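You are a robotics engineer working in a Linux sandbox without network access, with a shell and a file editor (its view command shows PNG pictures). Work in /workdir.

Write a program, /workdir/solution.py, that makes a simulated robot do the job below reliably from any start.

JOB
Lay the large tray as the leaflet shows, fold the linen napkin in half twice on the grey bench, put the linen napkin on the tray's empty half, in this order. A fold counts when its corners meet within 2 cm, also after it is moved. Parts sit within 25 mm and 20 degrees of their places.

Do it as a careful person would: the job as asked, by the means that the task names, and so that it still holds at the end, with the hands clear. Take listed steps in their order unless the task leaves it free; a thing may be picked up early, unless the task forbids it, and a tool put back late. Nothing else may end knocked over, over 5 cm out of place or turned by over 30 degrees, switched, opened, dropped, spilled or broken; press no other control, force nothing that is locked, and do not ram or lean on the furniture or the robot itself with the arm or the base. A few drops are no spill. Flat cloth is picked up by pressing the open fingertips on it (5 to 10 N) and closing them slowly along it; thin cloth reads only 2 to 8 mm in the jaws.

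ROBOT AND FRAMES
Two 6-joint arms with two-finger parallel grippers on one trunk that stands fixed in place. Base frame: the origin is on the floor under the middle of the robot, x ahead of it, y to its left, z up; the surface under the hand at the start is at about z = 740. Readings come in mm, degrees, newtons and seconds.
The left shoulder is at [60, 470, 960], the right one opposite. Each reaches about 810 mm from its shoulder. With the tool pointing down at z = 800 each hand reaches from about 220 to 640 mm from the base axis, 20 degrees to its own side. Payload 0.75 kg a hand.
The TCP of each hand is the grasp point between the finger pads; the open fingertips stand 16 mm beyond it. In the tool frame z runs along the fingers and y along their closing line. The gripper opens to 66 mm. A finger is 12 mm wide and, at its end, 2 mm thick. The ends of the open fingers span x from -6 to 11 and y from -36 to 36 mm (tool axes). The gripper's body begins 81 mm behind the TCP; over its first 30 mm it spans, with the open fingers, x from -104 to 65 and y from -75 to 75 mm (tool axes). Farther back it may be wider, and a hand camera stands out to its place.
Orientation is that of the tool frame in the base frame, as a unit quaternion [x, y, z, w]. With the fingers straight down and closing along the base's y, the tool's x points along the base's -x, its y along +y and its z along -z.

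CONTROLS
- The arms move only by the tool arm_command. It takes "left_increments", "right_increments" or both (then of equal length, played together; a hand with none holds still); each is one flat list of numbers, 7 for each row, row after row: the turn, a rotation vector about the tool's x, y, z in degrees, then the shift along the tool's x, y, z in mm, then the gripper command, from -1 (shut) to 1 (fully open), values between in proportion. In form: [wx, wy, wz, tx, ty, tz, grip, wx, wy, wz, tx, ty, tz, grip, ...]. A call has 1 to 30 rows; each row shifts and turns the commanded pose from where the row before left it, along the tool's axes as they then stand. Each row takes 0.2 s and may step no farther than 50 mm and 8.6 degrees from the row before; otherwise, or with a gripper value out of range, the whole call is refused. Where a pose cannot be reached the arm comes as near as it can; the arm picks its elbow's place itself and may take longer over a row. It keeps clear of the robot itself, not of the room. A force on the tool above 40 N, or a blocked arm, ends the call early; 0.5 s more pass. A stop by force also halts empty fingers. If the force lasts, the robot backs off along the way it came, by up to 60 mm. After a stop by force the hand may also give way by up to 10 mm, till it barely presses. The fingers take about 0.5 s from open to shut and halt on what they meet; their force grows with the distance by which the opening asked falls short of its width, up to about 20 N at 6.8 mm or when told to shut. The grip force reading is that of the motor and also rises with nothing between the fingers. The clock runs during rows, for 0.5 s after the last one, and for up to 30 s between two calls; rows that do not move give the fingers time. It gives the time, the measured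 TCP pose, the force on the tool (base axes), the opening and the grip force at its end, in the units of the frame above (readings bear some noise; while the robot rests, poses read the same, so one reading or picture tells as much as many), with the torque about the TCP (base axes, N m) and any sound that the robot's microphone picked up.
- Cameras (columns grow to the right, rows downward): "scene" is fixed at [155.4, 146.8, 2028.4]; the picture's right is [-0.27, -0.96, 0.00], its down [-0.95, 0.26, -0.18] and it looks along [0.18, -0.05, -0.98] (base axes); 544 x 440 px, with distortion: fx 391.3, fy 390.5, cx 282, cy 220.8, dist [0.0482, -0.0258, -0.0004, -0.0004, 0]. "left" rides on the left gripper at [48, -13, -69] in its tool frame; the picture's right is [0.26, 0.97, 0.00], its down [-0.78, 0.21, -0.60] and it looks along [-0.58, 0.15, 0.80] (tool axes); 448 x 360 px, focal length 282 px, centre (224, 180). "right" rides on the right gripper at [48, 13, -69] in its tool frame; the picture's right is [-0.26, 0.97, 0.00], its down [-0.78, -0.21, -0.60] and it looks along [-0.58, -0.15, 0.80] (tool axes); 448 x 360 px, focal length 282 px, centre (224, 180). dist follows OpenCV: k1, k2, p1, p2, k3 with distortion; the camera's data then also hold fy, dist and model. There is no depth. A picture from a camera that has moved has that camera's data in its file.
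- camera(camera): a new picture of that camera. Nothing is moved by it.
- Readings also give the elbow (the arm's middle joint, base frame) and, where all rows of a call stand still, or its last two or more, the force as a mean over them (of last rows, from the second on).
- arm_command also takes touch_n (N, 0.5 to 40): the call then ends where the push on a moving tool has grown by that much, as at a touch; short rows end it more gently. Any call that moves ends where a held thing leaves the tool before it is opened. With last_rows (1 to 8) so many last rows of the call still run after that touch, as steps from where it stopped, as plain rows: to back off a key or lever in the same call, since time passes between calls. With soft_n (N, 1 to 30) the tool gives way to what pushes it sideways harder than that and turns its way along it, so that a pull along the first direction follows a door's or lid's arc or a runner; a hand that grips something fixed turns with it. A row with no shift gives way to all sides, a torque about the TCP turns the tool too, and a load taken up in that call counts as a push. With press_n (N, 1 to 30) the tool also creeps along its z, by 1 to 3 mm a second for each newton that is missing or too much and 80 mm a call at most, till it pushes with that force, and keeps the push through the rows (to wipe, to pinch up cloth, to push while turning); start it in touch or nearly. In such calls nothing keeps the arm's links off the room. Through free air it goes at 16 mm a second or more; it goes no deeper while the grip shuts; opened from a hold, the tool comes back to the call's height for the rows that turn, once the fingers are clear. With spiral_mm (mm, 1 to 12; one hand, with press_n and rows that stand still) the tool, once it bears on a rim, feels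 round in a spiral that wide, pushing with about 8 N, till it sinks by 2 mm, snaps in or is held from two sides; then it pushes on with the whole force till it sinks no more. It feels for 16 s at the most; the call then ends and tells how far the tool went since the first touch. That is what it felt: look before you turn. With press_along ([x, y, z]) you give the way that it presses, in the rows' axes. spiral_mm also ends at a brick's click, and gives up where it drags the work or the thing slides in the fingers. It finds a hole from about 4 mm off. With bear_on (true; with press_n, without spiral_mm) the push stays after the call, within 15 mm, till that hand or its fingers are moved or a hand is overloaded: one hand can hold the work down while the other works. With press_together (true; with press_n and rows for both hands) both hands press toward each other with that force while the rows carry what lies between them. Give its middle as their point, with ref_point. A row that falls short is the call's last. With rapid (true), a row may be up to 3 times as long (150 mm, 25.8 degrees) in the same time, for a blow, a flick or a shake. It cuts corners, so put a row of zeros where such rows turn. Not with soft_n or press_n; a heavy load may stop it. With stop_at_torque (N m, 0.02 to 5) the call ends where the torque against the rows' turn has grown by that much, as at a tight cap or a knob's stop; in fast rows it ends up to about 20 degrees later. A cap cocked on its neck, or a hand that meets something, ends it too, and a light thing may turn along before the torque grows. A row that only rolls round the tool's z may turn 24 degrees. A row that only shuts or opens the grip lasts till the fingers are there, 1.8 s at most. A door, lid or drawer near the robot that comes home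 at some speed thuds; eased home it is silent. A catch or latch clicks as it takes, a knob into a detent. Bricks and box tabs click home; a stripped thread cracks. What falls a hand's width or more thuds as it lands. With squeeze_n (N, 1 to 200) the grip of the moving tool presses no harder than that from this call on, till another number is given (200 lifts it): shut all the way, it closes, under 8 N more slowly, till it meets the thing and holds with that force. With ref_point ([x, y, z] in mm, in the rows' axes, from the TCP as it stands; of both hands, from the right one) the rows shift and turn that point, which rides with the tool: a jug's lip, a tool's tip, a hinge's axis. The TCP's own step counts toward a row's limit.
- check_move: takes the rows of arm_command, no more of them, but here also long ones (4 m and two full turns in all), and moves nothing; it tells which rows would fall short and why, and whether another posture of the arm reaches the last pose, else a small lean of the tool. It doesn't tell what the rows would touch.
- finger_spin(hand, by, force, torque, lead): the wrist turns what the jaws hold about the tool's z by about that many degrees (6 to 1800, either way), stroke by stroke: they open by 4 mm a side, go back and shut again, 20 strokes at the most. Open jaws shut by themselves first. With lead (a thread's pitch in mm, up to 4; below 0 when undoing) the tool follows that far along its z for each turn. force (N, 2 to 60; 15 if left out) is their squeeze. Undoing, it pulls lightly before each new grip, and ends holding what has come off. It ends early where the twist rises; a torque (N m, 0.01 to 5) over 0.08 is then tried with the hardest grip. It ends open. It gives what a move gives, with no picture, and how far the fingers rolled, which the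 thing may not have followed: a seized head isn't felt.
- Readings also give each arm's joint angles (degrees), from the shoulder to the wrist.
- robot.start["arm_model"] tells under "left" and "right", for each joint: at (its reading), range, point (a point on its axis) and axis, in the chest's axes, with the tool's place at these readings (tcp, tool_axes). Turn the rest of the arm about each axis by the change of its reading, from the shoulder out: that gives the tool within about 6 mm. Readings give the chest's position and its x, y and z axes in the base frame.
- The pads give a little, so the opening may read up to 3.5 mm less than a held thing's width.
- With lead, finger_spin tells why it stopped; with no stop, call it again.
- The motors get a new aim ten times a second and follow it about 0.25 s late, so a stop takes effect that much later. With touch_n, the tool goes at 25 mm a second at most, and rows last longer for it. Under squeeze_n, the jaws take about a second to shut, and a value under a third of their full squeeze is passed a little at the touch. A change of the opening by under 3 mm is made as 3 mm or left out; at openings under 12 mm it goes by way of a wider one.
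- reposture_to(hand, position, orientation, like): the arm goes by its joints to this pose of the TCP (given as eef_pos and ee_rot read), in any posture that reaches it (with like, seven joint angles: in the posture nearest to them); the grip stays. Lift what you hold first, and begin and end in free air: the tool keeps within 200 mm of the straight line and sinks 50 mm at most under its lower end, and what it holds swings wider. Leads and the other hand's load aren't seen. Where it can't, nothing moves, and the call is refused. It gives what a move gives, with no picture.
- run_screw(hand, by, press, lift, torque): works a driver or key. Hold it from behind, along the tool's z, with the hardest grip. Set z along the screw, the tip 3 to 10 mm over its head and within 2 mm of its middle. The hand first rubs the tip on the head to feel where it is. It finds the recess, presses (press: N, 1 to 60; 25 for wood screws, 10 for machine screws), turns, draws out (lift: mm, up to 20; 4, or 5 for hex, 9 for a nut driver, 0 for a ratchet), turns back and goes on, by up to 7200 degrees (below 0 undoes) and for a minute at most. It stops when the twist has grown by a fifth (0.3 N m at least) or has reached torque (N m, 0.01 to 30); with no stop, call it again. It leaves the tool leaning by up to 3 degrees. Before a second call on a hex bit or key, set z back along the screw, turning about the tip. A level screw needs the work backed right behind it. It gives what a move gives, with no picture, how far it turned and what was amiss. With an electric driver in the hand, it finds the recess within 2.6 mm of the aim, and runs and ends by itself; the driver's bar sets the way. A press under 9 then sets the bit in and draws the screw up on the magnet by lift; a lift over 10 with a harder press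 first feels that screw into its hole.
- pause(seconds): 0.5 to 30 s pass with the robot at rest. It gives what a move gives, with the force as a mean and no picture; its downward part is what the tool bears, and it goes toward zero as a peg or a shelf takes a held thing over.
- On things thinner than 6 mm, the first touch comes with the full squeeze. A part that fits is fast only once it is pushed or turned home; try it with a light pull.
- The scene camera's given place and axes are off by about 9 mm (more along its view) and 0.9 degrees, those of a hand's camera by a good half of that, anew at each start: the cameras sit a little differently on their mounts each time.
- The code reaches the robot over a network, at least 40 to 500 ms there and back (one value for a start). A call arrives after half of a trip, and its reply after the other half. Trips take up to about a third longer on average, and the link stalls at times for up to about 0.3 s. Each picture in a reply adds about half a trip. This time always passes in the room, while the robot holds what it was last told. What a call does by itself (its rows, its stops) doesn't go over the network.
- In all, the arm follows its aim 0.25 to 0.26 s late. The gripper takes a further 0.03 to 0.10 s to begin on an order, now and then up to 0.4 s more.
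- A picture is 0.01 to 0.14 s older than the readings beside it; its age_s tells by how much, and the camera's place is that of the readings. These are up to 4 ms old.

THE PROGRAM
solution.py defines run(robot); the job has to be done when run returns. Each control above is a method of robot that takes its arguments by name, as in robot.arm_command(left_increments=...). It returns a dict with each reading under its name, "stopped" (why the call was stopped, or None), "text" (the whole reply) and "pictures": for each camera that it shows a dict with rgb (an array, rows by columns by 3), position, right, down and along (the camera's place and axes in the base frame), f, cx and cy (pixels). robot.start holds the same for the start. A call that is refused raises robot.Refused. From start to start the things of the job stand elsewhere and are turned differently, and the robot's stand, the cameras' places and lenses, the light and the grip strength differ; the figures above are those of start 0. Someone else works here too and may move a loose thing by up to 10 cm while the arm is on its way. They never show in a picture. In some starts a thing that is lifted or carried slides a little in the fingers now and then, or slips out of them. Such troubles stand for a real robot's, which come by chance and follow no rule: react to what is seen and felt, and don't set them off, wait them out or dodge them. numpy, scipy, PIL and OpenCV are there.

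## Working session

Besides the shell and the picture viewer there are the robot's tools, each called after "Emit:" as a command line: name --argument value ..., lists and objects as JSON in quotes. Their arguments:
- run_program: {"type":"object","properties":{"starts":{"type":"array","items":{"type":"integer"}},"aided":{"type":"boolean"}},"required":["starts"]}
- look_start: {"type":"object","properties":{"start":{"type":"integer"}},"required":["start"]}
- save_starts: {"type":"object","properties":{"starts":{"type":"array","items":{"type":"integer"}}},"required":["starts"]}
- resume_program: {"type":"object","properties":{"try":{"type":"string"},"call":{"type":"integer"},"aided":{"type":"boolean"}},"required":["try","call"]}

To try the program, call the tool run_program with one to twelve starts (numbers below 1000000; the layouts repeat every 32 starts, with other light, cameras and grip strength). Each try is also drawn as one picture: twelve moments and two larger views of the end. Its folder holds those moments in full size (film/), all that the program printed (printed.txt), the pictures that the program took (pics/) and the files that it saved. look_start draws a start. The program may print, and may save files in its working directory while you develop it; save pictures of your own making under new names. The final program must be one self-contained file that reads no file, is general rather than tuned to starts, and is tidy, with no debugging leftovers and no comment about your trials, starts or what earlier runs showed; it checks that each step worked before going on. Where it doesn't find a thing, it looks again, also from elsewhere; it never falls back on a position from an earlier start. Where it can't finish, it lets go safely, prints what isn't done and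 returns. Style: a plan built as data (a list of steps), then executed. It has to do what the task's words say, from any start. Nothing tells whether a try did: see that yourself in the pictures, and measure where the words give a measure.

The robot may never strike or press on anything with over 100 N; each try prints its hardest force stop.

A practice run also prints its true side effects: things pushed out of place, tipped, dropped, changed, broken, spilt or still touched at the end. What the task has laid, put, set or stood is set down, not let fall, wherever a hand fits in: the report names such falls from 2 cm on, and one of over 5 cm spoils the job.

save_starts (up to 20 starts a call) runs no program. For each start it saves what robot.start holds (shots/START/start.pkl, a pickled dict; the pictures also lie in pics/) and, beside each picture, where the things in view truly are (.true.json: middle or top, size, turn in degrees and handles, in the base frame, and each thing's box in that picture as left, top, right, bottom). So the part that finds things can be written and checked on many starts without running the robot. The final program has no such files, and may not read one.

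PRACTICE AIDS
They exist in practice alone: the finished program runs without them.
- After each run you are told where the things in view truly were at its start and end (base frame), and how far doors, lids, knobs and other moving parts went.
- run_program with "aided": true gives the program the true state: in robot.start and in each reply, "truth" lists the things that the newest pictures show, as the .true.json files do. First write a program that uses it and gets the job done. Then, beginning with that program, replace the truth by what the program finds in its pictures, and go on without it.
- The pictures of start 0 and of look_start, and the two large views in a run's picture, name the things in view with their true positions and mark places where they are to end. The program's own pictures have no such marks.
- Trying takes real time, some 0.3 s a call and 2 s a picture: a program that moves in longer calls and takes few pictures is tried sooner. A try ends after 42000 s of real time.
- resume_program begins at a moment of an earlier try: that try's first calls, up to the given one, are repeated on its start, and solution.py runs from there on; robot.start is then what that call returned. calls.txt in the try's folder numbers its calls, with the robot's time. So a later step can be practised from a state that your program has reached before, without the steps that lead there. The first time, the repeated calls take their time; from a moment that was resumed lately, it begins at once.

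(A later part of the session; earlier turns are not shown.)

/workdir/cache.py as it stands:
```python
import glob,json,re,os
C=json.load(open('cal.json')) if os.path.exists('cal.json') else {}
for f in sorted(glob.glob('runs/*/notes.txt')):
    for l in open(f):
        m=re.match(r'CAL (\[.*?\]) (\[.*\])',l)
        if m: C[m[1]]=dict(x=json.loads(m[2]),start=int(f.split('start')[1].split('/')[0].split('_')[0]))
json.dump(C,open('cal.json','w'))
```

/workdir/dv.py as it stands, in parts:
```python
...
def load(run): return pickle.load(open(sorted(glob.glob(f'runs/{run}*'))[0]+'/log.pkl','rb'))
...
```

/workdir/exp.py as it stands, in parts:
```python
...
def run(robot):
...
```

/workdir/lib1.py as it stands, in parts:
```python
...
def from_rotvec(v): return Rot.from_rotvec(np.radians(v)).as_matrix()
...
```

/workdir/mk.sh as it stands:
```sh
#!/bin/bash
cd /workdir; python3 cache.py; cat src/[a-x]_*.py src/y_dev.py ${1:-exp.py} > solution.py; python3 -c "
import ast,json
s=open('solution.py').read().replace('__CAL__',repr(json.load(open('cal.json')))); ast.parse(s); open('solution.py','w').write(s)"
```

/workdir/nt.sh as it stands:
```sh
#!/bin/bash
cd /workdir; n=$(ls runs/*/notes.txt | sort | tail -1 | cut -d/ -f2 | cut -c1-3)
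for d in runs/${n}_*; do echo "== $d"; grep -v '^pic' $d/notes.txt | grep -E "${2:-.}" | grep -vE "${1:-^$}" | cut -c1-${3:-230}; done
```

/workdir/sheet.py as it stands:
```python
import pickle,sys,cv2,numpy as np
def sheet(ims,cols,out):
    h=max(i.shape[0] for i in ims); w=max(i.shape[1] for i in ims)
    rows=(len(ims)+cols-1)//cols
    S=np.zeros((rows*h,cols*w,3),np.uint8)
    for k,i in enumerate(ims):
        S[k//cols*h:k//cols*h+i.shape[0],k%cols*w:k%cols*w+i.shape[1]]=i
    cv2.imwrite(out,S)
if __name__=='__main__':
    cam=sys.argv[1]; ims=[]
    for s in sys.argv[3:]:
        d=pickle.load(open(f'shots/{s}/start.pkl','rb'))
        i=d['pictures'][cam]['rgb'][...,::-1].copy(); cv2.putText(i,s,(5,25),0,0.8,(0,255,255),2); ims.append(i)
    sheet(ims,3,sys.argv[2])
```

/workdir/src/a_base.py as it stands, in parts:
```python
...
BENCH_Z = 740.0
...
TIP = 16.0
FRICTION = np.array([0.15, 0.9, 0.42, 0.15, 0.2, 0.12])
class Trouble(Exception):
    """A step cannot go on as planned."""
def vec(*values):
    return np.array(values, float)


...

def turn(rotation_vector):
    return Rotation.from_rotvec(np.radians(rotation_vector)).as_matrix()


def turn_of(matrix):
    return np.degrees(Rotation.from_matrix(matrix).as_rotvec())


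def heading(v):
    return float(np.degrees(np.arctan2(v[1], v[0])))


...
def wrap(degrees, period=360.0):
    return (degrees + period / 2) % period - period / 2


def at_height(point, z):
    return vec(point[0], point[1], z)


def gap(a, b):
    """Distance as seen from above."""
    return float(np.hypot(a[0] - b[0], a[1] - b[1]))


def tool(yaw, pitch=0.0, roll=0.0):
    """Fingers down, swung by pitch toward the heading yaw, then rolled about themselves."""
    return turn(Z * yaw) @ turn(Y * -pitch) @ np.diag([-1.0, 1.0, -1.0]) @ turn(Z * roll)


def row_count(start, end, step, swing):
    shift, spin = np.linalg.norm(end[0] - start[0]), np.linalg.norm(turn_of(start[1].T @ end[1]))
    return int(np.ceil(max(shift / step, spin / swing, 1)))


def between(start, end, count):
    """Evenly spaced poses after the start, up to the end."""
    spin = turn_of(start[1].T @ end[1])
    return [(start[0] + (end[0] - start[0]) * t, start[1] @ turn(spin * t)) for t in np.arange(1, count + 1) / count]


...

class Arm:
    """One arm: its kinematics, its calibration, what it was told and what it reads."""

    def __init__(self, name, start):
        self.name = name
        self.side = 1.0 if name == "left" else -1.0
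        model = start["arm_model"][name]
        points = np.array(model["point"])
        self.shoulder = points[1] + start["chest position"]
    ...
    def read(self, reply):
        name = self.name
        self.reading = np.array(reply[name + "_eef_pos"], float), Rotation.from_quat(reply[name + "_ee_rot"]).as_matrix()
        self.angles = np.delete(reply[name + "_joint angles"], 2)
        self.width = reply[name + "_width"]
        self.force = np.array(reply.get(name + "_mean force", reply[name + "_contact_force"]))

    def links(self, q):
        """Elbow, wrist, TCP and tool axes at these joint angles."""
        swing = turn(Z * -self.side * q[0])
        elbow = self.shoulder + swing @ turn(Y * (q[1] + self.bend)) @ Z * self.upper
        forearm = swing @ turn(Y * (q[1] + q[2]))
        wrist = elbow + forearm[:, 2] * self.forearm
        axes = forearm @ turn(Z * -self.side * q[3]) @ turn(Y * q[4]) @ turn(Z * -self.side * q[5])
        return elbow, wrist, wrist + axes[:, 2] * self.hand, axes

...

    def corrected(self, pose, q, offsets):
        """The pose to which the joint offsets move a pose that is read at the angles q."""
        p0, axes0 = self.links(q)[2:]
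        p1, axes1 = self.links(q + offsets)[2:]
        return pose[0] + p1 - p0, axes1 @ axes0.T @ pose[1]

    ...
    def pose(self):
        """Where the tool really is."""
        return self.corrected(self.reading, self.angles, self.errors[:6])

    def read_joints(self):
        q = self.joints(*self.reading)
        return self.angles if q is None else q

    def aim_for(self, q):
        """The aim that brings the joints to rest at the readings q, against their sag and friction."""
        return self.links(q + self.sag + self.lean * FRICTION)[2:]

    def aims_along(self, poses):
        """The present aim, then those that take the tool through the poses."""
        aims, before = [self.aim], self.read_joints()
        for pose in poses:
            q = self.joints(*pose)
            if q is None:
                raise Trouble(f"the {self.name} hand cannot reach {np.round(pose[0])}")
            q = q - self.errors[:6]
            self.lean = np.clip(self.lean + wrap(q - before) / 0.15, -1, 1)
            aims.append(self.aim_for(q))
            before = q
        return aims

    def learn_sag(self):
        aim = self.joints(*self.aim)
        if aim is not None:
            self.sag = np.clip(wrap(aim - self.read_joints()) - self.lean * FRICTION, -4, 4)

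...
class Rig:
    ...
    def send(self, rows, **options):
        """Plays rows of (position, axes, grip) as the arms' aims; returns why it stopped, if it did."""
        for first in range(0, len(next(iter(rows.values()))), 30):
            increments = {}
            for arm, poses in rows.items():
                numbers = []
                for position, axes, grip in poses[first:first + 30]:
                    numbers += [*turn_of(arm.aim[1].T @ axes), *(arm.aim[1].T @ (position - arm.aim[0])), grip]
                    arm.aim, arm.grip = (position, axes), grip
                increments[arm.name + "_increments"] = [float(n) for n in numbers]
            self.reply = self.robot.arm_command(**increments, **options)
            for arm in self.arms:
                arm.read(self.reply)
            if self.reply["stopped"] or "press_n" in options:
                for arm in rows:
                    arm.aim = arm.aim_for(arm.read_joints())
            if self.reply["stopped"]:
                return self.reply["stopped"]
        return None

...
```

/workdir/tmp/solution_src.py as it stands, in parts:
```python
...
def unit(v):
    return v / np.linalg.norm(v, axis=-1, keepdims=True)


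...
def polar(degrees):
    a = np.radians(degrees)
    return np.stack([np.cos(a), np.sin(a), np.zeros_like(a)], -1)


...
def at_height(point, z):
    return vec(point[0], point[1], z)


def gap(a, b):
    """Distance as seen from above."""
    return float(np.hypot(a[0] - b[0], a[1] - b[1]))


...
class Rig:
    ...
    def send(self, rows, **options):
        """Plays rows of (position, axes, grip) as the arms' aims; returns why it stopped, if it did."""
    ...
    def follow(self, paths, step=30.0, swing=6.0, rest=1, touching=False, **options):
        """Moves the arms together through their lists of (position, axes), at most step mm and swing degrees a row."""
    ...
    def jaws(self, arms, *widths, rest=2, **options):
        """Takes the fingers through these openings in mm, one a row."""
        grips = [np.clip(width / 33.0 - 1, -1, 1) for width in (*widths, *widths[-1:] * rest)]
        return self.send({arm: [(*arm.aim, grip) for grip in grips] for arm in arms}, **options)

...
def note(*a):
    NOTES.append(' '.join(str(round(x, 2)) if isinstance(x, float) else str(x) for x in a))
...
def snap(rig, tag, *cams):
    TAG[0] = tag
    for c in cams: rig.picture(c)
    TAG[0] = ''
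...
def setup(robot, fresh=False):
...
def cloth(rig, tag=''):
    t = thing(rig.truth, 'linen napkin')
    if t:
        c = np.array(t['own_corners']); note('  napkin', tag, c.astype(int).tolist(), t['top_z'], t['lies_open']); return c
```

```bash
cd /workdir; ./nt.sh 'napkin' . 250
```

```text
== runs/012_start1
variant 40 7 9
bias -0.7 l level -0.28 0.03 slide 0.6 z 0.0 F 10.7 near 10 far -7
bias -0.7 r level -0.52 -0.2 slide 1.2 z 0.0 F 9.73 near 11 far -6
    length 274.8 264.68
bias -2.6 l level -1.61 -1.39 slide 0.9 z 0.5 F 9.81 near 3 far -6
bias -2.6 r level -2.17 -1.75 slide 2.1 z 0.5 F 9.73 near 0 far -7
    length 268.99 260.93
bias 0.6 l level 1.34 1.15 slide 0.3 z 0.5 F 10.48 near 15 far -4
bias 0.6 r level 1.21 1.55 slide 1.5 z 0.3 F 10.16 near 14 far 8
    length 266.99 258.94
bias -1.6 l level -0.41 -0.18 slide 0.2 z 0.2 F 10.05 near 11 far -7
bias -1.6 r level -1.39 -1.46 slide -0.7 z 0.3 F 10.21 near -6 far -13
    length 263.84 254.79
bias 0 l level 0.93 0.9 slide 0.9 z 0.3 F 10.12 near 13 far 6
bias 0 r level 0.35 0.42 slide 1.1 z 0.3 F 10.45 near 11 far -1
    length 263.49 248.45
== runs/012_start129
variant 40 3 9
bias -0.7 l level -0.53 -0.17 slide 1.2 z -0.2 F 7.19 near 10 far -7
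bias -0.7 r level -0.37 -0.13 slide 0.5 z -0.8 F 6.94 near 11 far -5
    length 276.15 277.15
bias -2.6 l level -2.26 -2.19 slide 0.6 z 0.1 F 6.8 near 4 far -10
bias -2.6 r level -2.45 -2.19 slide 0.5 z -0.5 F 6.94 near 3 far -9
    length 272.47 262.43
bias 0.6 l level 1.12 0.95 slide 0.1 z 0.1 F 7.07 near 9 far 4
bias 0.6 r level 0.87 0.7 slide -0.9 z -0.6 F 7.57 near 10 far -2
    length 271.47 260.43
bias -1.6 l level -1.1 -0.93 slide 0.9 z 0.1 F 6.91 near 5 far -5
bias -1.6 r level -1.44 -1.05 slide 2.1 z -0.5 F 6.46 near -2 far -6
    length 267.42 258.38
bias 0 l level 0.58 0.58 slide -0.1 z -0.1 F 7.26 near 13 far -2
bias 0 r level 0.67 0.78 slide 0.0 z -0.6 F 7.3 near 11 far 2
    length 263.43 259.43
== runs/012_start161
variant 40 7 30
bias -0.7 l level -0.46 -0.32 slide -0.2 z 0.5 F 10.72 near 9 far -9
bias -0.7 r level -0.34 -0.14 slide 2.4 z 0.7 F 10.25 near 13 far -4
    length 266.48 271.47
bias -2.6 l level -1.77 -1.31 slide 3.6 z 0.4 F 10.07 near 1 far -4
bias -2.6 r level -1.63 -1.12 slide 2.8 z 0.8 F 10.2 near 5 far -4
    length 266.99 263.01
bias 0.6 l level 1.37 1.63 slide 1.6 z 0.9 F 10.88 near 16 far 10
bias 0.6 r level 1.53 1.65 slide 0.7 z 0.8 F 10.05 near 13 far -2
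    length 264.76 261.77
bias -1.6 l level -0.96 -0.69 slide 1.5 z 0.3 F 10.94 near 13 far -7
bias -1.6 r level -0.51 -0.44 slide 1.0 z 0.7 F 10.3 near 11 far -6
    length 262.92 258.94
bias 0 l level 0.27 0.72 slide 1.6 z 0.5 F 10.45 near 18 far -5
bias 0 r level 0.71 0.69 slide 0.8 z 0.8 F 10.5 near 17 far -1
    length 260.49 256.44
== runs/012_start33
variant 40 13 9
bias -0.7 l level -0.03 0.71 slide 3.5 z 0.6 F 15.27 near 19 far -2
bias -0.7 r level 0.09 0.25 slide 0.9 z -0.7 F 14.99 near 10 far -2
    length 262.19 262.2
bias -2.6 l level -2.29 -1.71 slide 2.9 z 0.4 F 15.14 near -3 far -11
bias -2.6 r level -0.94 -0.67 slide 1.9 z -1.2 F 14.9 near 15 far 3
    length 254.14 254.14
bias 0.6 l level 1.42 1.5 slide -0.0 z 0.6 F 15.39 near 15 far 0
bias 0.6 r level 1.86 2.42 slide 3.8 z -0.7 F 15.14 near 19 far 2
    length 241.83 251.96
bias -1.6 l level -1.33 -1.33 slide 0.4 z -0.2 F 15.32 near 10 far -6
bias -1.6 r level -0.52 -0.11 slide 2.3 z -0.5 F 14.82 near 11 far -2
    length 236.48 253.51
bias 0 l level -0.14 -0.13 slide -1.7 z -0.7 F 16.3 near 12 far -10
bias 0 r level 0.3 0.49 slide 0.1 z -0.9 F 15.65 near 14 far -7
    length 228.18 249.29
== runs/012_start65
variant 60 7 9
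bias -0.7 l level -0.04 0.38 slide 0.0 z -0.9 F 10.11 near 13 far 2
bias -0.7 r level -0.12 0.42 slide 2.9 z 0.1 F 9.79 near 14 far 12
    length 273.47 277.46
bias -2.6 l level -2.11 -1.96 slide -0.0 z -0.4 F 10.32 near 2 far -10
bias -2.6 r level -1.89 -1.73 slide 2.1 z 0.4 F 10.07 near -5 far -4
    length 271.89 277.87
bias 0.6 l level 0.57 0.78 slide 0.3 z -0.6 F 10.42 near 10 far 4
bias 0.6 r level 1.29 1.81 slide 1.4 z 0.3 F 10.52 near 16 far 7
    length 272.06 276.05
bias -1.6 l level -1.34 -0.66 slide 2.9 z -0.8 F 9.68 near 6 far -4
bias -1.6 r level -1.09 -0.74 slide 1.0 z -0.4 F 9.98 near 3 far -8
    length 270.45 266.48
bias 0 l level 1.31 1.07 slide -0.9 z -0.2 F 10.22 near 7 far 4
bias 0 r level 1.03 1.2 slide 1.6 z 0.3 F 10.03 near 15 far 6
    length 272.55 264.49
== runs/012_start97
variant 28 7 9
bias -0.7 l level -0.72 -0.48 slide 0.5 z -1.3 F 10.23 near 10 far -8
bias -0.7 r level -0.42 0.37 slide 3.0 z -0.3 F 9.85 near 13 far -3
    length 273.15 276.15
bias -2.6 l level -2.1 -1.86 slide 1.0 z -1.4 F 9.65 near 9 far -9
bias -2.6 r level -2.07 -1.74 slide 1.9 z 0.0 F 9.65 near -5 far -5
    length 263.15 276.15
bias 0.6 l level 0.62 0.53 slide -0.4 z -1.4 F 10.48 near 11 far -7
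bias 0.6 r level 1.07 1.57 slide 1.3 z -0.4 F 9.68 near 12 far -2
    length 255.1 267.09
bias -1.6 l level -0.84 -0.74 slide 0.7 z -1.0 F 9.82 near 9 far -8
bias -1.6 r level -0.97 -0.73 slide 1.3 z -0.0 F 9.71 near 14 far -5
    length 253.33 262.37
bias 0 l level 0.26 0.4 slide 0.7 z -0.9 F 10.33 near 13 far -8
bias 0 r level 0.08 0.16 slide 0.1 z -0.5 F 10.81 near 12 far -9
    length 251.34 256.38
```

```bash
cd /workdir
python3 - <<'E'
import json,glob,pickle,numpy as np
for s in range(16):
    T=json.load(open(glob.glob(f'shots/{s}/**/*scene*.true.json',recursive=True)[0]))
    T=T if isinstance(T,list) else T.get('things',T)
    d={t['name']:t for t in T}
    f=lambda n:(str([int(v) for v in (d[n].get('centre') or d[n].get('top'))[:2]])+' %d'%d[n]['yaw']).ljust(17) if n in d else '-'.ljust(17)
    print(str(s).ljust(2),*[f(n) for n in ('large wooden tray','linen napkin','green saucer','green cup','sugar holder','leaflet')])
d=pickle.load(open('shots/0/start.pkl','rb')); print(d['arm_model']['left']['range'],d['arm_model']['right']['range']); print(d.keys())
E
```

```text
Traceback (most recent call last):
  File "<stdin>", line 7, in <module>
  File "<stdin>", line 6, in <lambda>
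KeyError: 'yaw'
```

```bash
cd /workdir && cat > lay.py <<'E'
import json,glob,pickle,numpy as np
def truth(s):
    T=json.load(open(glob.glob(f'shots/{s}/**/*scene*.true.json',recursive=True)[0]))
    T=T if isinstance(T,list) else T.get('things',T)
    return {t['name']:t for t in T}
if __name__=='__main__':
  for s in range(16):
    d=truth(s)
    f=lambda n:(str([int(v) for v in (d[n].get('centre') or d[n].get('top'))[:2]])+' %d'%d[n].get('yaw',0)).ljust(17) if n in d else '-'.ljust(17)
    print(str(s).ljust(2),*[f(n) for n in ('large wooden tray','linen napkin','green saucer','green cup','sugar holder','leaflet')])
  d=pickle.load(open('shots/0/start.pkl','rb')); print(d['arm_model']['left']['range'],d['arm_model']['right']['range']); print(d.keys())
E
python3 lay.py
```

```text
0  [390, -415] -90   [400, -50] 0      [326, 265] -85    [639, 252] 117    [566, -303] -78   [737, -483] -98  
1  [440, -415] -90   [450, -50] 0      [337, 254] -117   [594, 213] 32     [635, -357] -95   [806, -377] -96  
2  -                 [450, 50] 0       [366, 304] -102   [646, 289] 149    -                 -                
3  [390, -165] -90   [343, 234] 0      [417, 437] 99     [656, 191] 133    [572, -59] -113   [756, -176] -99  
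4  [440, -465] -90   [481, -106] 0     [359, 208] -117   [550, 223] -72    -                 -                
5  [390, -365] -90   [400, 0] 0        [366, 334] 16     [634, 200] 46     [581, -113] -66   -                
6  [440, -465] -90   [450, -100] 0     [328, 146] 71     [638, 180] -68    [625, -276] -76   -                
7  [440, -515] -90   [450, -150] 0     [338, 184] -86    [524, 92] -37     [629, -354] -80   -                
8  [440, -415] -90   [450, -50] 0      [335, 175] 176    [521, 274] 164    [624, -261] -106  [813, -317] -84  
9  -                 [442, 42] 0       [356, 323] -86    [665, 180] -74    -                 -                
10 [390, -415] -90   [381, -53] 0      [368, 233] -86    [552, 271] 130    [582, -230] -88   [732, -438] -92  
11 [390, -365] -90   [386, 16] 0       [400, 396] -84    [582, 274] -81    [566, -218] -94   [733, -239] -95  
12 [440, -465] -90   [489, -82] 0      [342, 178] -6     [560, 204] -85    [632, -337] -81   [818, -313] -98  
13 [440, -465] -90   [466, -80] 0      [348, 207] -160   [559, 192] -155   [652, -294] -103  [811, -412] -85  
14 [390, -415] -90   [375, -53] 0      [417, 218] -5     [601, 197] 30     [579, -360] -71   -                
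15 -                 [450, 50] 0       [418, 281] 174    [701, 187] 86     -                 -                
[[-175.0, 175.0], [-104.0, 70.0], [0.0, 0.0], [2.0, 178.0], [-175.0, 175.0], [-105.0, 126.0], [-175.0, 175.0]] [[-175.0, 175.0], [-104.0, 70.0], [0.0, 0.0], [2.0, 178.0], [-175.0, 175.0], [-105.0, 126.0], [-175.0, 175.0]]
dict_keys(['stopped', 'text', 'time_s', 'left_eef_pos', 'left_ee_rot', 'left_contact_force', 'left_torque', 'left_width', 'left_finger_force', 'left_joint angles', 'left_elbow', 'right_eef_pos', 'right_ee_rot', 'right_contact_force', 'right_torque', 'right_width', 'right_finger_force', 'right_joint angles', 'right_elbow', 'chest position', 'chest axes', 'pictures', 'arm_model'])
```

```bash
cd /workdir && cp -r src tmp/src_v1 && python3 - <<'E'
s=open('src/a_base.py').read()
def rep(a,b):
    global s
    assert s.count(a)==1,a
    s=s.replace(a,b)
rep('''def turn(rotation_vector):
    return Rotation.from_rotvec(np.radians(rotation_vector)).as_matrix()
''','''def spin(axis, degrees):
    """Rotation matrices about a unit axis; both may be arrays."""
    cross = np.cross(np.eye(3), axis[..., None, :])
    angle = np.radians(degrees)[..., None, None]
    return np.eye(3) + np.sin(angle) * cross + (1 - np.cos(angle)) * (cross @ cross)


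def turn(rotation_vector):
    return Rotation.from_rotvec(np.radians(rotation_vector)).as_matrix()
''')
rep('''    return float(np.degrees(np.arctan2(v[1], v[0])))''','''    return np.degrees(np.arctan2(v[..., 1], v[..., 0]))''')
rep('''    return vec(point[0], point[1], z)''','''    return point * (X + Y) + Z * z''')
rep('''    return float(np.hypot(a[0] - b[0], a[1] - b[1]))''','''    return np.linalg.norm((a - b)[..., :2], axis=-1)''')
rep('''    return turn(Z * yaw) @ turn(Y * -pitch) @ np.diag([-1.0, 1.0, -1.0]) @ turn(Z * roll)''','''    return spin(Z, yaw) @ spin(Y, 180 - pitch) @ spin(Z, roll)''')
rep('''    shift, spin = np.linalg.norm(end[0] - start[0]), np.linalg.norm(turn_of(start[1].T @ end[1]))
    return int(np.ceil(max(shift / step, spin / swing, 1)))''','''    shift, angle = np.linalg.norm(end[0] - start[0]), np.linalg.norm(turn_of(start[1].T @ end[1]))
    return int(np.ceil(max(shift / step, angle / swing, 1)))''')
rep('''    spin = turn_of(start[1].T @ end[1])
    return [(start[0] + (end[0] - start[0]) * t, start[1] @ turn(spin * t))''','''    whole = turn_of(start[1].T @ end[1])
    return [(start[0] + (end[0] - start[0]) * t, start[1] @ turn(whole * t))''')
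a=s.index('    def links(self, q):'); b=s.index('    def corrected(self')
s=s[:a]+'''    def pose_at(self, q):
        """The tool's position and axes at these joint angles."""
        q = np.moveaxis(q, -1, 0)
        swing = spin(Z, -self.side * q[0])
        upper, forearm = swing @ spin(Y, q[1] + self.bend), swing @ spin(Y, q[1] + q[2])
        axes = forearm @ spin(Z, -self.side * q[3]) @ spin(Y, q[4]) @ spin(Z, -self.side * q[5])
        return self.shoulder + upper[..., 2] * self.upper + forearm[..., 2] * self.forearm + axes[..., 2] * self.hand, axes

    def joints(self, position, axes):
        """Joint angles for tool poses; too far away, those of the arm stretched out toward them."""
        wrist = position - self.hand * axes[..., 2] - self.shoulder
        span, swing = np.linalg.norm(wrist, axis=-1), heading(wrist)
        lean = np.degrees(np.arccos(wrist[..., 2] / span))

        def corner(near, far):
            return np.degrees(np.arccos(np.clip((near ** 2 + span ** 2 - far ** 2) / (2 * near * span), -1, 1)))
        up, fore = lean - corner(self.upper, self.forearm), lean + corner(self.forearm, self.upper)
        m = np.swapaxes(spin(Z, swing) @ spin(Y, fore), -1, -2) @ axes
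        pitch = np.degrees(np.arccos(np.clip(m[..., 2, 2], -1, 1)))
        roll = heading(m[..., 2, :] * vec(-1, 1, 0))
        return np.stack([-self.side * swing, up - self.bend, fore - up + self.bend,
                         -self.side * heading(m[..., 2]), pitch, -self.side * roll], -1)

    def slack(self, position, axes):
        """Degrees left to the nearest joint limit or singular posture at these poses; below 0 out of reach."""
        q = self.joints(position, axes) - self.errors[:6]
        singular = np.stack([(q[..., 2] - self.bend - 12) / 2, q[..., 4] - 8, 120 - abs(q[..., 3])], -1)
        return np.concatenate([q - self.limits[:, 0], self.limits[:, 1] - q, singular], -1).min(-1)

'''+s[b:]
rep('''        p0, axes0 = self.links(q)[2:]
        p1, axes1 = self.links(q + offsets)[2:]''','''        p0, axes0 = self.pose_at(q)
        p1, axes1 = self.pose_at(q + offsets)''')
rep('''    def read_joints(self):
        q = self.joints(*self.reading)
        return self.angles if q is None else q

''','')
s=s.replace('self.read_joints()','self.joints(*self.reading)').replace('arm.read_joints()','arm.joints(*arm.reading)')
rep('self.links(q + self.sag + self.lean * FRICTION)[2:]','self.pose_at(q + self.sag + self.lean * FRICTION)')
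rep('''            q = self.joints(*pose)
            if q is None:
                raise Trouble(f"the {self.name} hand cannot reach {np.round(pose[0])}")
            q = q - self.errors[:6]
''','''            q = self.joints(*pose) - self.errors[:6]
''')
rep('''        aim = self.joints(*self.aim)
        if aim is not None:
            self.sag = np.clip(wrap(aim - self.joints(*self.reading)) - self.lean * FRICTION, -4, 4)''','''        self.sag = np.clip(wrap(self.joints(*self.aim) - self.joints(*self.reading)) - self.lean * FRICTION, -4, 4)''')
rep('''class Arm:''','''class Block:
    """An upright box with rounded corners that the hands keep away from."""

    def __init__(self, centre, yaw, size, top, radius=0.0):
        self.centre, self.axes, self.top, self.radius = centre, spin(Z, yaw), top, radius
        self.half = np.array(size) / 2 - radius

    def beside(self, points):
        """Distance as seen from above; below 0 inside."""
        out = np.abs(((points - self.centre) @ self.axes)[..., :2]) - self.half
        return np.linalg.norm(np.maximum(out, 0), axis=-1) + np.minimum(out.max(-1), 0) - self.radius

    def distance(self, points):
        return np.maximum(self.beside(points), points[..., 2] - self.top)


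PLATFORM = Block(vec(-115, 0, 0), 0, (600, 1300), 842)


def hull(position, axes, opening=66.0):
    """Points on the outside of a hand: both fingers first, then the body, the camera and the wrist."""
    fingers = [(x * (1 + back / 50), side * (opening / 2 + 3 + min(back / 2, 40)), TIP - back)
               for back in (0, 20, 45, 70) for x in (-6, 11) for side in (-1, 1)]
    rail = [(x, y, z) for x in (-30, 30) for y in (-75, -40, 0, 40, 75) for z in (-81, -115)]
    cameras = [(x, y, z) for x, front in ((65, -62), (-65, -81), (-104, -81)) for y in (-30, 0, 30) for z in (front, -140)]
    wrist = [(x, y, -200) for x in (-45, 45) for y in (-45, 45)]
    return position[..., None, :] + np.array(fingers + rail + cameras + wrist) @ np.swapaxes(axes, -1, -2)


def clearance(position, axes, blocks, opening=66.0):
    """How near a hand at these poses comes to the blocks, or its body to the bench."""
    points = hull(position, axes, opening)
    gaps = [block.distance(points).min(-1) for block in (PLATFORM, *blocks)]
    return np.min([points[..., 16:, 2].min(-1) - BENCH_Z, *gaps], axis=0)


class Arm:''')
open('src/a_base.py','w').write(s)
E
cat > t4.py <<'E'
from dv import *
d=pickle.load(open('shots/1/start.pkl','rb'))
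for n in('left','right'):
    a=Arm(n,d); print(a.joints(*a.reading),a.angles,a.pose_at(a.angles)[0],a.reading[0], a.slack(*a.reading))
print(tool(30,20,10).round(2)); print((turn(Z*30)@turn(Y*-20)@np.diag([-1.,1,-1])@turn(Z*10)).round(2))
t=time.time(); P=np.random.rand(20000,3)*300+[300,-400,740]; R=tool(np.random.rand(20000)*360,np.random.rand(20000)*40); a.slack(P,R); print(time.time()-t); clearance(P,R,[PLATFORM]*3); print(time.time()-t)
E
python3 t4.py
```

```text
[-31.    3.6 100.3  -0.1  78.2 -31. ] [-31.    3.6 100.3  -0.1  78.2 -31. ] [370.3 656.7 984.1] [370.4 656.9 984. ] 38.52029776517281
[17.6  8.3 80.4 -0.  91.9 17.6] [17.5  8.4 80.2  0.  92.  17.5] [ 442.1 -349.7 1055.8] [ 441.7 -349.5 1055.4] 28.562504661303343
[[-0.9 -0.3  0.3]
 [-0.3  0.9  0.2]
 [-0.3  0.1 -0.9]]
[[-0.9 -0.3  0.3]
 [-0.3  0.9  0.2]
 [-0.3  0.1 -0.9]]
0.025589942932128906
0.7248497009277344
```

```bash
cd /workdir && cat > src/d_cloth.py <<'E'


def tip_pose(point, axes):
    """The tool pose that puts the fingertips' lowest corners on cloth lying at the point."""
    corner = np.clip(axes[..., 2, :1] * -60, -6, 6)
    return point - axes[..., 0] * corner - axes[..., 2] * (TIP + 1.5), axes


def ease(arm, position, axes, blocks, opening=66.0):
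    """How comfortably a pose is reached, in degrees of slack or thirds of millimetres of spare room."""
    return np.minimum(arm.slack(position, axes), (clearance(position, axes, blocks, opening) - 8) / 3)


def bar_pose(arm, centre, angle, half, pitch, lean=0.0):
    """A hand's pose at its end of a line that both hands hold; the line runs from the right hand toward angle."""
    axes = spin(polar(angle), lean) @ tool(angle + 90 + 90 * arm.side, pitch)
    return tip_pose(centre + polar(angle) * half * arm.side, axes)


def pitches_for(half):
    """The pitches at which a hand stays on its own side of the line's middle."""
    pitches = np.arange(-6.0, 49, 6)
    inward = hull(*tip_pose(np.zeros(3), tool(0, pitches)))[..., 0].max(-1)
    return pitches[inward < half - 8]


def pinch(rig, poses, opening, force=7.0):
    """Presses the open fingertips on the cloth and closes them slowly along it."""
    arms = list(poses)
    wanted = {}
    for arm, (position, axes) in poses.items():
        arm.grip = opening / 33 - 1
        across = np.cross(Z, polar(heading(position - arm.shoulder)))
        wanted[arm] = spin(across, PRESS_FLEX) @ axes
        poses[arm] = position, spin(across, 2 * PRESS_FLEX) @ axes
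    for height, step in ((35, 20), (12, 8), (4, 5), (-3, 5)):
        rig.follow({arm: [(p + Z * height, axes)] for arm, (p, axes) in poses.items()}, step=step, touching=height < 0)
    down = np.mean([-axes[2] for _, axes in poses.values()], axis=0)
    press = dict(press_n=force, press_along=[float(v) for v in unit(down)])
    rig.jaws(arms, opening, **press)
    before = {arm: np.degrees(arm.pose[1][2, 1] - wanted[arm][2, 1]) for arm in arms}
    for arm in arms:
        error = np.degrees(arm.pose[1][2, 1] - wanted[arm][2, 1])
        arm.aim = arm.aim[0], arm.aim[1]
        arm.trim = spin(unit(np.cross(arm.pose[1][:, 1], Z)), -np.clip(error, -1, 1))
    grips = [width / 33 - 1 for width in (opening, *np.arange(opening - 4, 12, -4), 0, 0, 0)]
    rig.send({arm: [(arm.aim[0], arm.trim @ arm.aim[1], grip) for grip in grips] for arm in arms}, **press)
    for arm in arms:
        note("pinch", arm.name, "level", round(before[arm], 2), round(np.degrees(arm.pose[1][2, 1] - wanted[arm][2, 1]), 2), "slide", arm.pose[0] - poses[arm][0], "w", arm.width)
    return [arm for arm in arms if arm.width > 0.8]


PRESS_FLEX = 0.8
E
cat > exp.py <<'E'
def best_pitch(arm, keys, half, blocks):
    ps = pitches_for(half)
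    e = np.min([ease(arm, *bar_pose(arm, c, a, half, ps, l), blocks, 30) for c, a, l in keys], 0)
    i = np.argmax(np.minimum(e, 6) - np.abs(ps - 9) * 0.01); return ps[i], e[i]
def fold(rig, tag, c0, a0, half, c1, a1, lean, opening, blocks, run_out=140):
    d = polar(a1 - 90 * np.sign(lean)); hang = 140 - opening / 2 + 15
    top = c1 - d * run_out + Z * hang
    P0 = {a: best_pitch(a, [(c0, a0, 0)], half, blocks) for a in rig.arms}
    P1 = {a: best_pitch(a, [(top, a1, lean / 2), (c1, a1, lean), (c1 + d * 15, a1, lean)], half, blocks) for a in rig.arms}
    note(tag, 'pitches', list(P0.values()), list(P1.values()))
    rig.follow({a: [bar_pose(a, c0 + Z * 90, a0, half + 30, P0[a][0])] for a in rig.arms})
    todo = list(rig.arms)
    for k in range(3):
        held = pinch(rig, {a: bar_pose(a, c0, a0, half, P0[a][0]) for a in todo}, opening)
        snap(rig, tag + 'shut', *[a.name for a in todo])
        todo = [a for a in todo if a not in held]
        if not todo: break
        rig.follow({a: [(a.pose[0] + Z * 30, a.pose[1])] for a in todo})
    cloth(rig, 'pinched')
    def at(c, angle, l, t): return {a: bar_pose(a, c, angle, half, P0[a][0] + (P1[a][0] - P0[a][0]) * t, l) for a in rig.arms}
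    def go(keys, **o): return rig.follow({a: [k[a] for k in keys] for a in rig.arms}, **o)
    ts = np.linspace(0, 1, 9)[1:]
    go([at(c0 + Z * 15, a0, 0, 0), at(c0 + Z * hang, a0, 0, 0)] + [at(c0 + Z * hang + (top - c0 - Z * hang) * t, a0 + (a1 - a0) * t, lean / 2 * t, t) for t in ts], step=14, rest=3)
    snap(rig, tag + 'hang', 'right'); cloth(rig, 'hang'); note([a.width for a in rig.arms], rig.reply['stopped'])
    go([at(c1 - d * run_out * (1 - t) + Z * (5 + (hang - 5) * (1 - t ** 1.3)), a1, lean * (1 + t) / 2, 1) for t in ts], step=12)
    snap(rig, tag + 'laid', 'right'); cloth(rig, 'laid'); note([(a.width, a.pose[0] - at(c1 + Z * 5, a1, lean, 1)[a][0]) for a in rig.arms], rig.reply['stopped'])
    rig.jaws(rig.arms, 14); go([at(c1 + d * 15 + Z * 12, a1, lean, 1), at(c1 + d * 15 + Z * 80, a1, lean / 2, 1)], step=10)
    rig.left.grip = rig.right.grip = 1
    rig.follow({a: [bar_pose(a, c1 - d * 60 + Z * 170, a1, half + 110, 20)] for a in rig.arms}, rest=2); snap(rig, tag + 'end', 'right', 'left')
    return cloth(rig, 'end'), d
@dev
def run(robot):
    rig = setup(robot)
    variant = [1, 33, 65, 97, 129, 161].index(rig.start_no)
    rig.follow({a: [(vec(400, a.side * 250, 960), tool(-a.side * 60))] for a in rig.arms})
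    c = cloth(rig)
    blocks = [Block(vec(440, -415, 0), 0, (266, 381), 756, 70), Block(vec(337, 254, 0), 0, (153, 153), 761, 76), Block(vec(594, 213, 0), 0, (140, 140), 803, 70)]
    lean1, open1, open2, in_spine, in_free, lean2 = [(15, 30, 30, 16, 16, 15), (1, 30, 40, 20, 16, 1), (25, 30, 30, 25, 16, 25), (15, 26, 40, 16, 20, 15), (1, 26, 50, 20, 20, 15), (25, 34, 34, 12, 14, 25)][variant]
    note('variant', lean1, open1, open2, in_spine, in_free, lean2)
    c, d = fold(rig, '1', c.mean(0), heading(c[0] - c[1]), 125, vec(380, -50, 740), 130., -lean1, open1, blocks)
    note('RESULT1', c[3] - c[0], c[2] - c[1])
    free = at_height(c.mean(0), 740); d = unit(np.cross(Z, c[0] + c[3] - c[1] - c[2]) * (X + Y))
    A, B = free + d * (133 - in_spine), free + d * in_free
    c0 = (A + B) / 2; a0 = heading(B - A)
    c, d = fold(rig, '2', c0, a0, gap(A, B) / 2, vec(440, -60, 740), 55., lean2, open2, blocks)
    note('RESULT2', np.linalg.norm(c[:, None] - c, axis=2).max(), c - c.mean(0))
E
./mk.sh
```

```text
(no output)
```

Emit:
run_program --starts '[1,33,65,97,129,161]' --aided true

```text
start 1: the program ran to its end; ended at 99 s after 57 calls; force stops 1, the hardest at 52 N; side effects: linen napkin is still touched; picture: runs/013_start1/film.png
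truly, at the start (base frame, mm): green saucer middle [337.0, 254.0, 751.0], turned -117.0 degrees; green cup middle [594.0, 213.0, 771.0], turned 32.0 degrees; sugar sachet middle [635.0, -357.0, 781.0], turned -95.0 degrees; linen napkin middle [450.0, -50.0, 740.0], its own corners [[305.0, 85.0, 740.0], [315.0, -195.0, 740.0], [595.0, -185.0, 740.0], [585.0, 95.0, 740.0]], 100% lying open; grey bench top [610.0, -150.0, 740.0], turned -90.0 degrees; tray's empty half top [440.0, -332.0, 748.0], turned -90.0 degrees; microwave timer dial middle [600.0, 827.0, 1007.0], turned to 0.0 degrees (shut 0.0, open 300.0); microwave power dial middle [600.0, 827.0, 1104.0], turned to 180.0 degrees (shut 0.0, open 180.0); large wooden tray middle [440.0, -415.0, 748.0], turned -90.0 degrees; sugar holder middle [635.0, -357.0, 752.0], turned -95.0 degrees; leaflet middle [806.0, -377.0, 873.0], turned -96.0 degrees
truly, at the end (base frame, mm): green saucer middle [337.0, 254.0, 751.0], turned -117.0 degrees; green cup middle [594.0, 213.0, 771.0], turned 32.0 degrees; sugar sachet middle [635.0, -357.0, 781.0], turned -95.0 degrees; linen napkin middle [413.0, -38.0, 745.0], its own corners [[378.0, 97.0, 742.0], [497.0, -121.0, 740.0], [543.0, -107.0, 740.0], [382.0, 101.0, 740.0]], 38% lying open; grey bench top [610.0, -150.0, 740.0], turned -90.0 degrees; tray's empty half top [440.0, -332.0, 748.0], turned -90.0 degrees; large wooden tray middle [440.0, -415.0, 748.0], turned -90.0 degrees; sugar holder middle [635.0, -357.0, 752.0], turned -95.0 degrees
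truly, parts that move: microwave timer dial turns from 0 (shut) to 300 (open) degrees: 0 at the start, 0 to 0 on the way, 0 at the end; microwave power dial turns from 0 (shut) to 180 (open) degrees: 180 at the start, 180 to 180 on the way, 180 at the end

start 33: the program ran to its end; ended at 61 s after 38 calls; force stops 2, the hardest at 59 N; side effects: linen napkin is still touched; picture: runs/013_start33/film.png
truly, at the start (base frame, mm): green saucer middle [337.0, 254.0, 751.0], turned -117.0 degrees; green cup middle [594.0, 213.0, 771.0], turned 32.0 degrees; sugar sachet middle [635.0, -357.0, 781.0], turned -95.0 degrees; linen napkin middle [450.0, -50.0, 740.0], its own corners [[305.0, 85.0, 740.0], [315.0, -195.0, 740.0], [595.0, -185.0, 740.0], [585.0, 95.0, 740.0]], 100% lying open; grey bench top [610.0, -150.0, 740.0], turned -90.0 degrees; tray's empty half top [440.0, -332.0, 748.0], turned -90.0 degrees; large wooden tray middle [440.0, -415.0, 748.0], turned -90.0 degrees; sugar holder middle [635.0, -357.0, 752.0], turned -95.0 degrees; leaflet middle [806.0, -377.0, 873.0], turned -96.0 degrees
truly, at the end (base frame, mm): green saucer middle [337.0, 254.0, 751.0], turned -117.0 degrees; green cup middle [594.0, 213.0, 771.0], turned 32.0 degrees; sugar sachet middle [635.0, -357.0, 781.0], turned -95.0 degrees; linen napkin middle [423.0, -24.0, 743.0], its own corners [[363.0, 108.0, 740.0], [539.0, -99.0, 740.0], [547.0, -87.0, 740.0], [436.0, 95.0, 767.0]], 40% lying open; grey bench top [610.0, -150.0, 740.0], turned -90.0 degrees; tray's empty half top [440.0, -332.0, 748.0], turned -90.0 degrees; large wooden tray middle [440.0, -415.0, 748.0], turned -90.0 degrees; sugar holder middle [635.0, -357.0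, 752.0], turned -95.0 degrees

start 65: the program ran to its end; ended at 67 s after 47 calls; force stops 1, the hardest at 62 N; side effects: linen napkin is still touched; picture: runs/013_start65/film.png
truly, at the start (base frame, mm): green saucer middle [337.0, 254.0, 751.0], turned -117.0 degrees; green cup middle [594.0, 213.0, 771.0], turned 32.0 degrees; sugar sachet middle [635.0, -357.0, 781.0], turned -95.0 degrees; linen napkin middle [450.0, -50.0, 740.0], its own corners [[305.0, 85.0, 740.0], [315.0, -195.0, 740.0], [595.0, -185.0, 740.0], [585.0, 95.0, 740.0]], 100% lying open; grey bench top [610.0, -150.0, 740.0], turned -90.0 degrees; tray's empty half top [440.0, -332.0, 748.0], turned -90.0 degrees; large wooden tray middle [440.0, -415.0, 748.0], turned -90.0 degrees; sugar holder middle [635.0, -357.0, 752.0], turned -95.0 degrees
truly, at the end (base frame, mm): green saucer middle [337.0, 254.0, 751.0], turned -117.0 degrees; green cup middle [594.0, 213.0, 771.0], turned 32.0 degrees; sugar sachet middle [635.0, -357.0, 781.0], turned -95.0 degrees; linen napkin middle [400.0, 1.0, 744.0], its own corners [[344.0, 131.0, 740.0], [538.0, -23.0, 740.0], [543.0, -37.0, 743.0], [359.0, 136.0, 740.0]], 40% lying open; grey bench top [610.0, -150.0, 740.0], turned -90.0 degrees; tray's empty half top [440.0, -332.0, 748.0], turned -90.0 degrees; large wooden tray middle [440.0, -415.0, 748.0], turned -90.0 degrees; sugar holder middle [635.0, -357.0, 752.0], turned -95.0 degrees

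start 97: the program ran to its end; ended at 81 s after 48 calls; force stops 1, the hardest at 70 N; side effects: linen napkin is still touched; picture: runs/013_start97/film.png
truly, at the start (base frame, mm): green saucer middle [337.0, 254.0, 751.0], turned -117.0 degrees; green cup middle [594.0, 213.0, 771.0], turned 32.0 degrees; sugar sachet middle [635.0, -357.0, 781.0], turned -95.0 degrees; linen napkin middle [450.0, -50.0, 740.0], its own corners [[305.0, 85.0, 740.0], [315.0, -195.0, 740.0], [595.0, -185.0, 740.0], [585.0, 95.0, 740.0]], 100% lying open; grey bench top [610.0, -150.0, 740.0], turned -90.0 degrees; tray's empty half top [440.0, -332.0, 748.0], turned -90.0 degrees
truly, at the end (base frame, mm): green saucer middle [337.0, 254.0, 751.0], turned -117.0 degrees; green cup middle [594.0, 213.0, 771.0], turned 32.0 degrees; sugar sachet middle [635.0, -357.0, 781.0], turned -95.0 degrees; linen napkin middle [402.0, 5.0, 744.0], its own corners [[360.0, 133.0, 740.0], [520.0, -41.0, 740.0], [541.0, -23.0, 745.0], [359.0, 134.0, 741.0]], 40% lying open; grey bench top [610.0, -150.0, 740.0], turned -90.0 degrees; tray's empty half top [440.0, -332.0, 748.0], turned -90.0 degrees; large wooden tray middle [440.0, -415.0, 748.0], turned -90.0 degrees; sugar holder middle [635.0, -357.0, 752.0], turned -95.0 degrees

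start 129: the program ran to its end; ended at 86 s after 55 calls; force stops 0; side effects: none; picture: runs/013_start129/film.png
truly, at the start (base frame, mm): green saucer middle [337.0, 254.0, 751.0], turned -117.0 degrees; green cup middle [594.0, 213.0, 771.0], turned 32.0 degrees; sugar sachet middle [635.0, -357.0, 781.0], turned -95.0 degrees; linen napkin middle [450.0, -50.0, 740.0], its own corners [[305.0, 85.0, 740.0], [315.0, -195.0, 740.0], [595.0, -185.0, 740.0], [585.0, 95.0, 740.0]], 100% lying open; grey bench top [610.0, -150.0, 740.0], turned -90.0 degrees; tray's empty half top [440.0, -332.0, 748.0], turned -90.0 degrees; large wooden tray middle [440.0, -415.0, 748.0], turned -90.0 degrees; sugar holder middle [635.0, -357.0, 752.0], turned -95.0 degrees
truly, at the end (base frame, mm): green saucer middle [337.0, 254.0, 751.0], turned -117.0 degrees; green cup middle [594.0, 213.0, 771.0], turned 32.0 degrees; sugar sachet middle [635.0, -357.0, 781.0], turned -95.0 degrees; linen napkin middle [412.0, 70.0, 750.0], its own corners [[333.0, 137.0, 740.0], [404.0, 111.0, 745.0], [507.0, 122.0, 745.0], [342.0, 145.0, 743.0]], 23% lying open; grey bench top [610.0, -150.0, 740.0], turned -90.0 degrees; tray's empty half top [440.0, -332.0, 748.0], turned -90.0 degrees; large wooden tray middle [440.0, -415.0, 748.0], turned -90.0 degrees; sugar holder middle [635.0, -357.0, 752.0], turned -95.0 degrees

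start 161: the program ran to its end; ended at 63 s after 37 calls; force stops 0; side effects: none; picture: runs/013_start161/film.png
truly, at the start (base frame, mm): green saucer middle [337.0, 254.0, 751.0], turned -117.0 degrees; green cup middle [594.0, 213.0, 771.0], turned 32.0 degrees; sugar sachet middle [635.0, -357.0, 781.0], turned -95.0 degrees; linen napkin middle [450.0, -50.0, 740.0], its own corners [[305.0, 85.0, 740.0], [315.0, -195.0, 740.0], [595.0, -185.0, 740.0], [585.0, 95.0, 740.0]], 100% lying open; grey bench top [610.0, -150.0, 740.0], turned -90.0 degrees; tray's empty half top [440.0, -332.0, 748.0], turned -90.0 degrees; large wooden tray middle [440.0, -415.0, 748.0], turned -90.0 degrees; sugar holder middle [635.0, -357.0, 752.0], turned -95.0 degrees
truly, at the end (base frame, mm): green saucer middle [337.0, 254.0, 751.0], turned -117.0 degrees; green cup middle [594.0, 213.0, 771.0], turned 32.0 degrees; sugar sachet middle [635.0, -357.0, 781.0], turned -95.0 degrees; linen napkin middle [355.0, 26.0, 755.0], its own corners [[339.0, 160.0, 741.0], [478.0, -37.0, 745.0], [389.0, 94.0, 740.0], [359.0, 74.0, 743.0]], 30% lying open; grey bench top [610.0, -150.0, 740.0], turned -90.0 degrees; tray's empty half top [440.0, -332.0, 748.0], turned -90.0 degrees; large wooden tray middle [440.0, -415.0, 748.0], turned -90.0 degrees
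```

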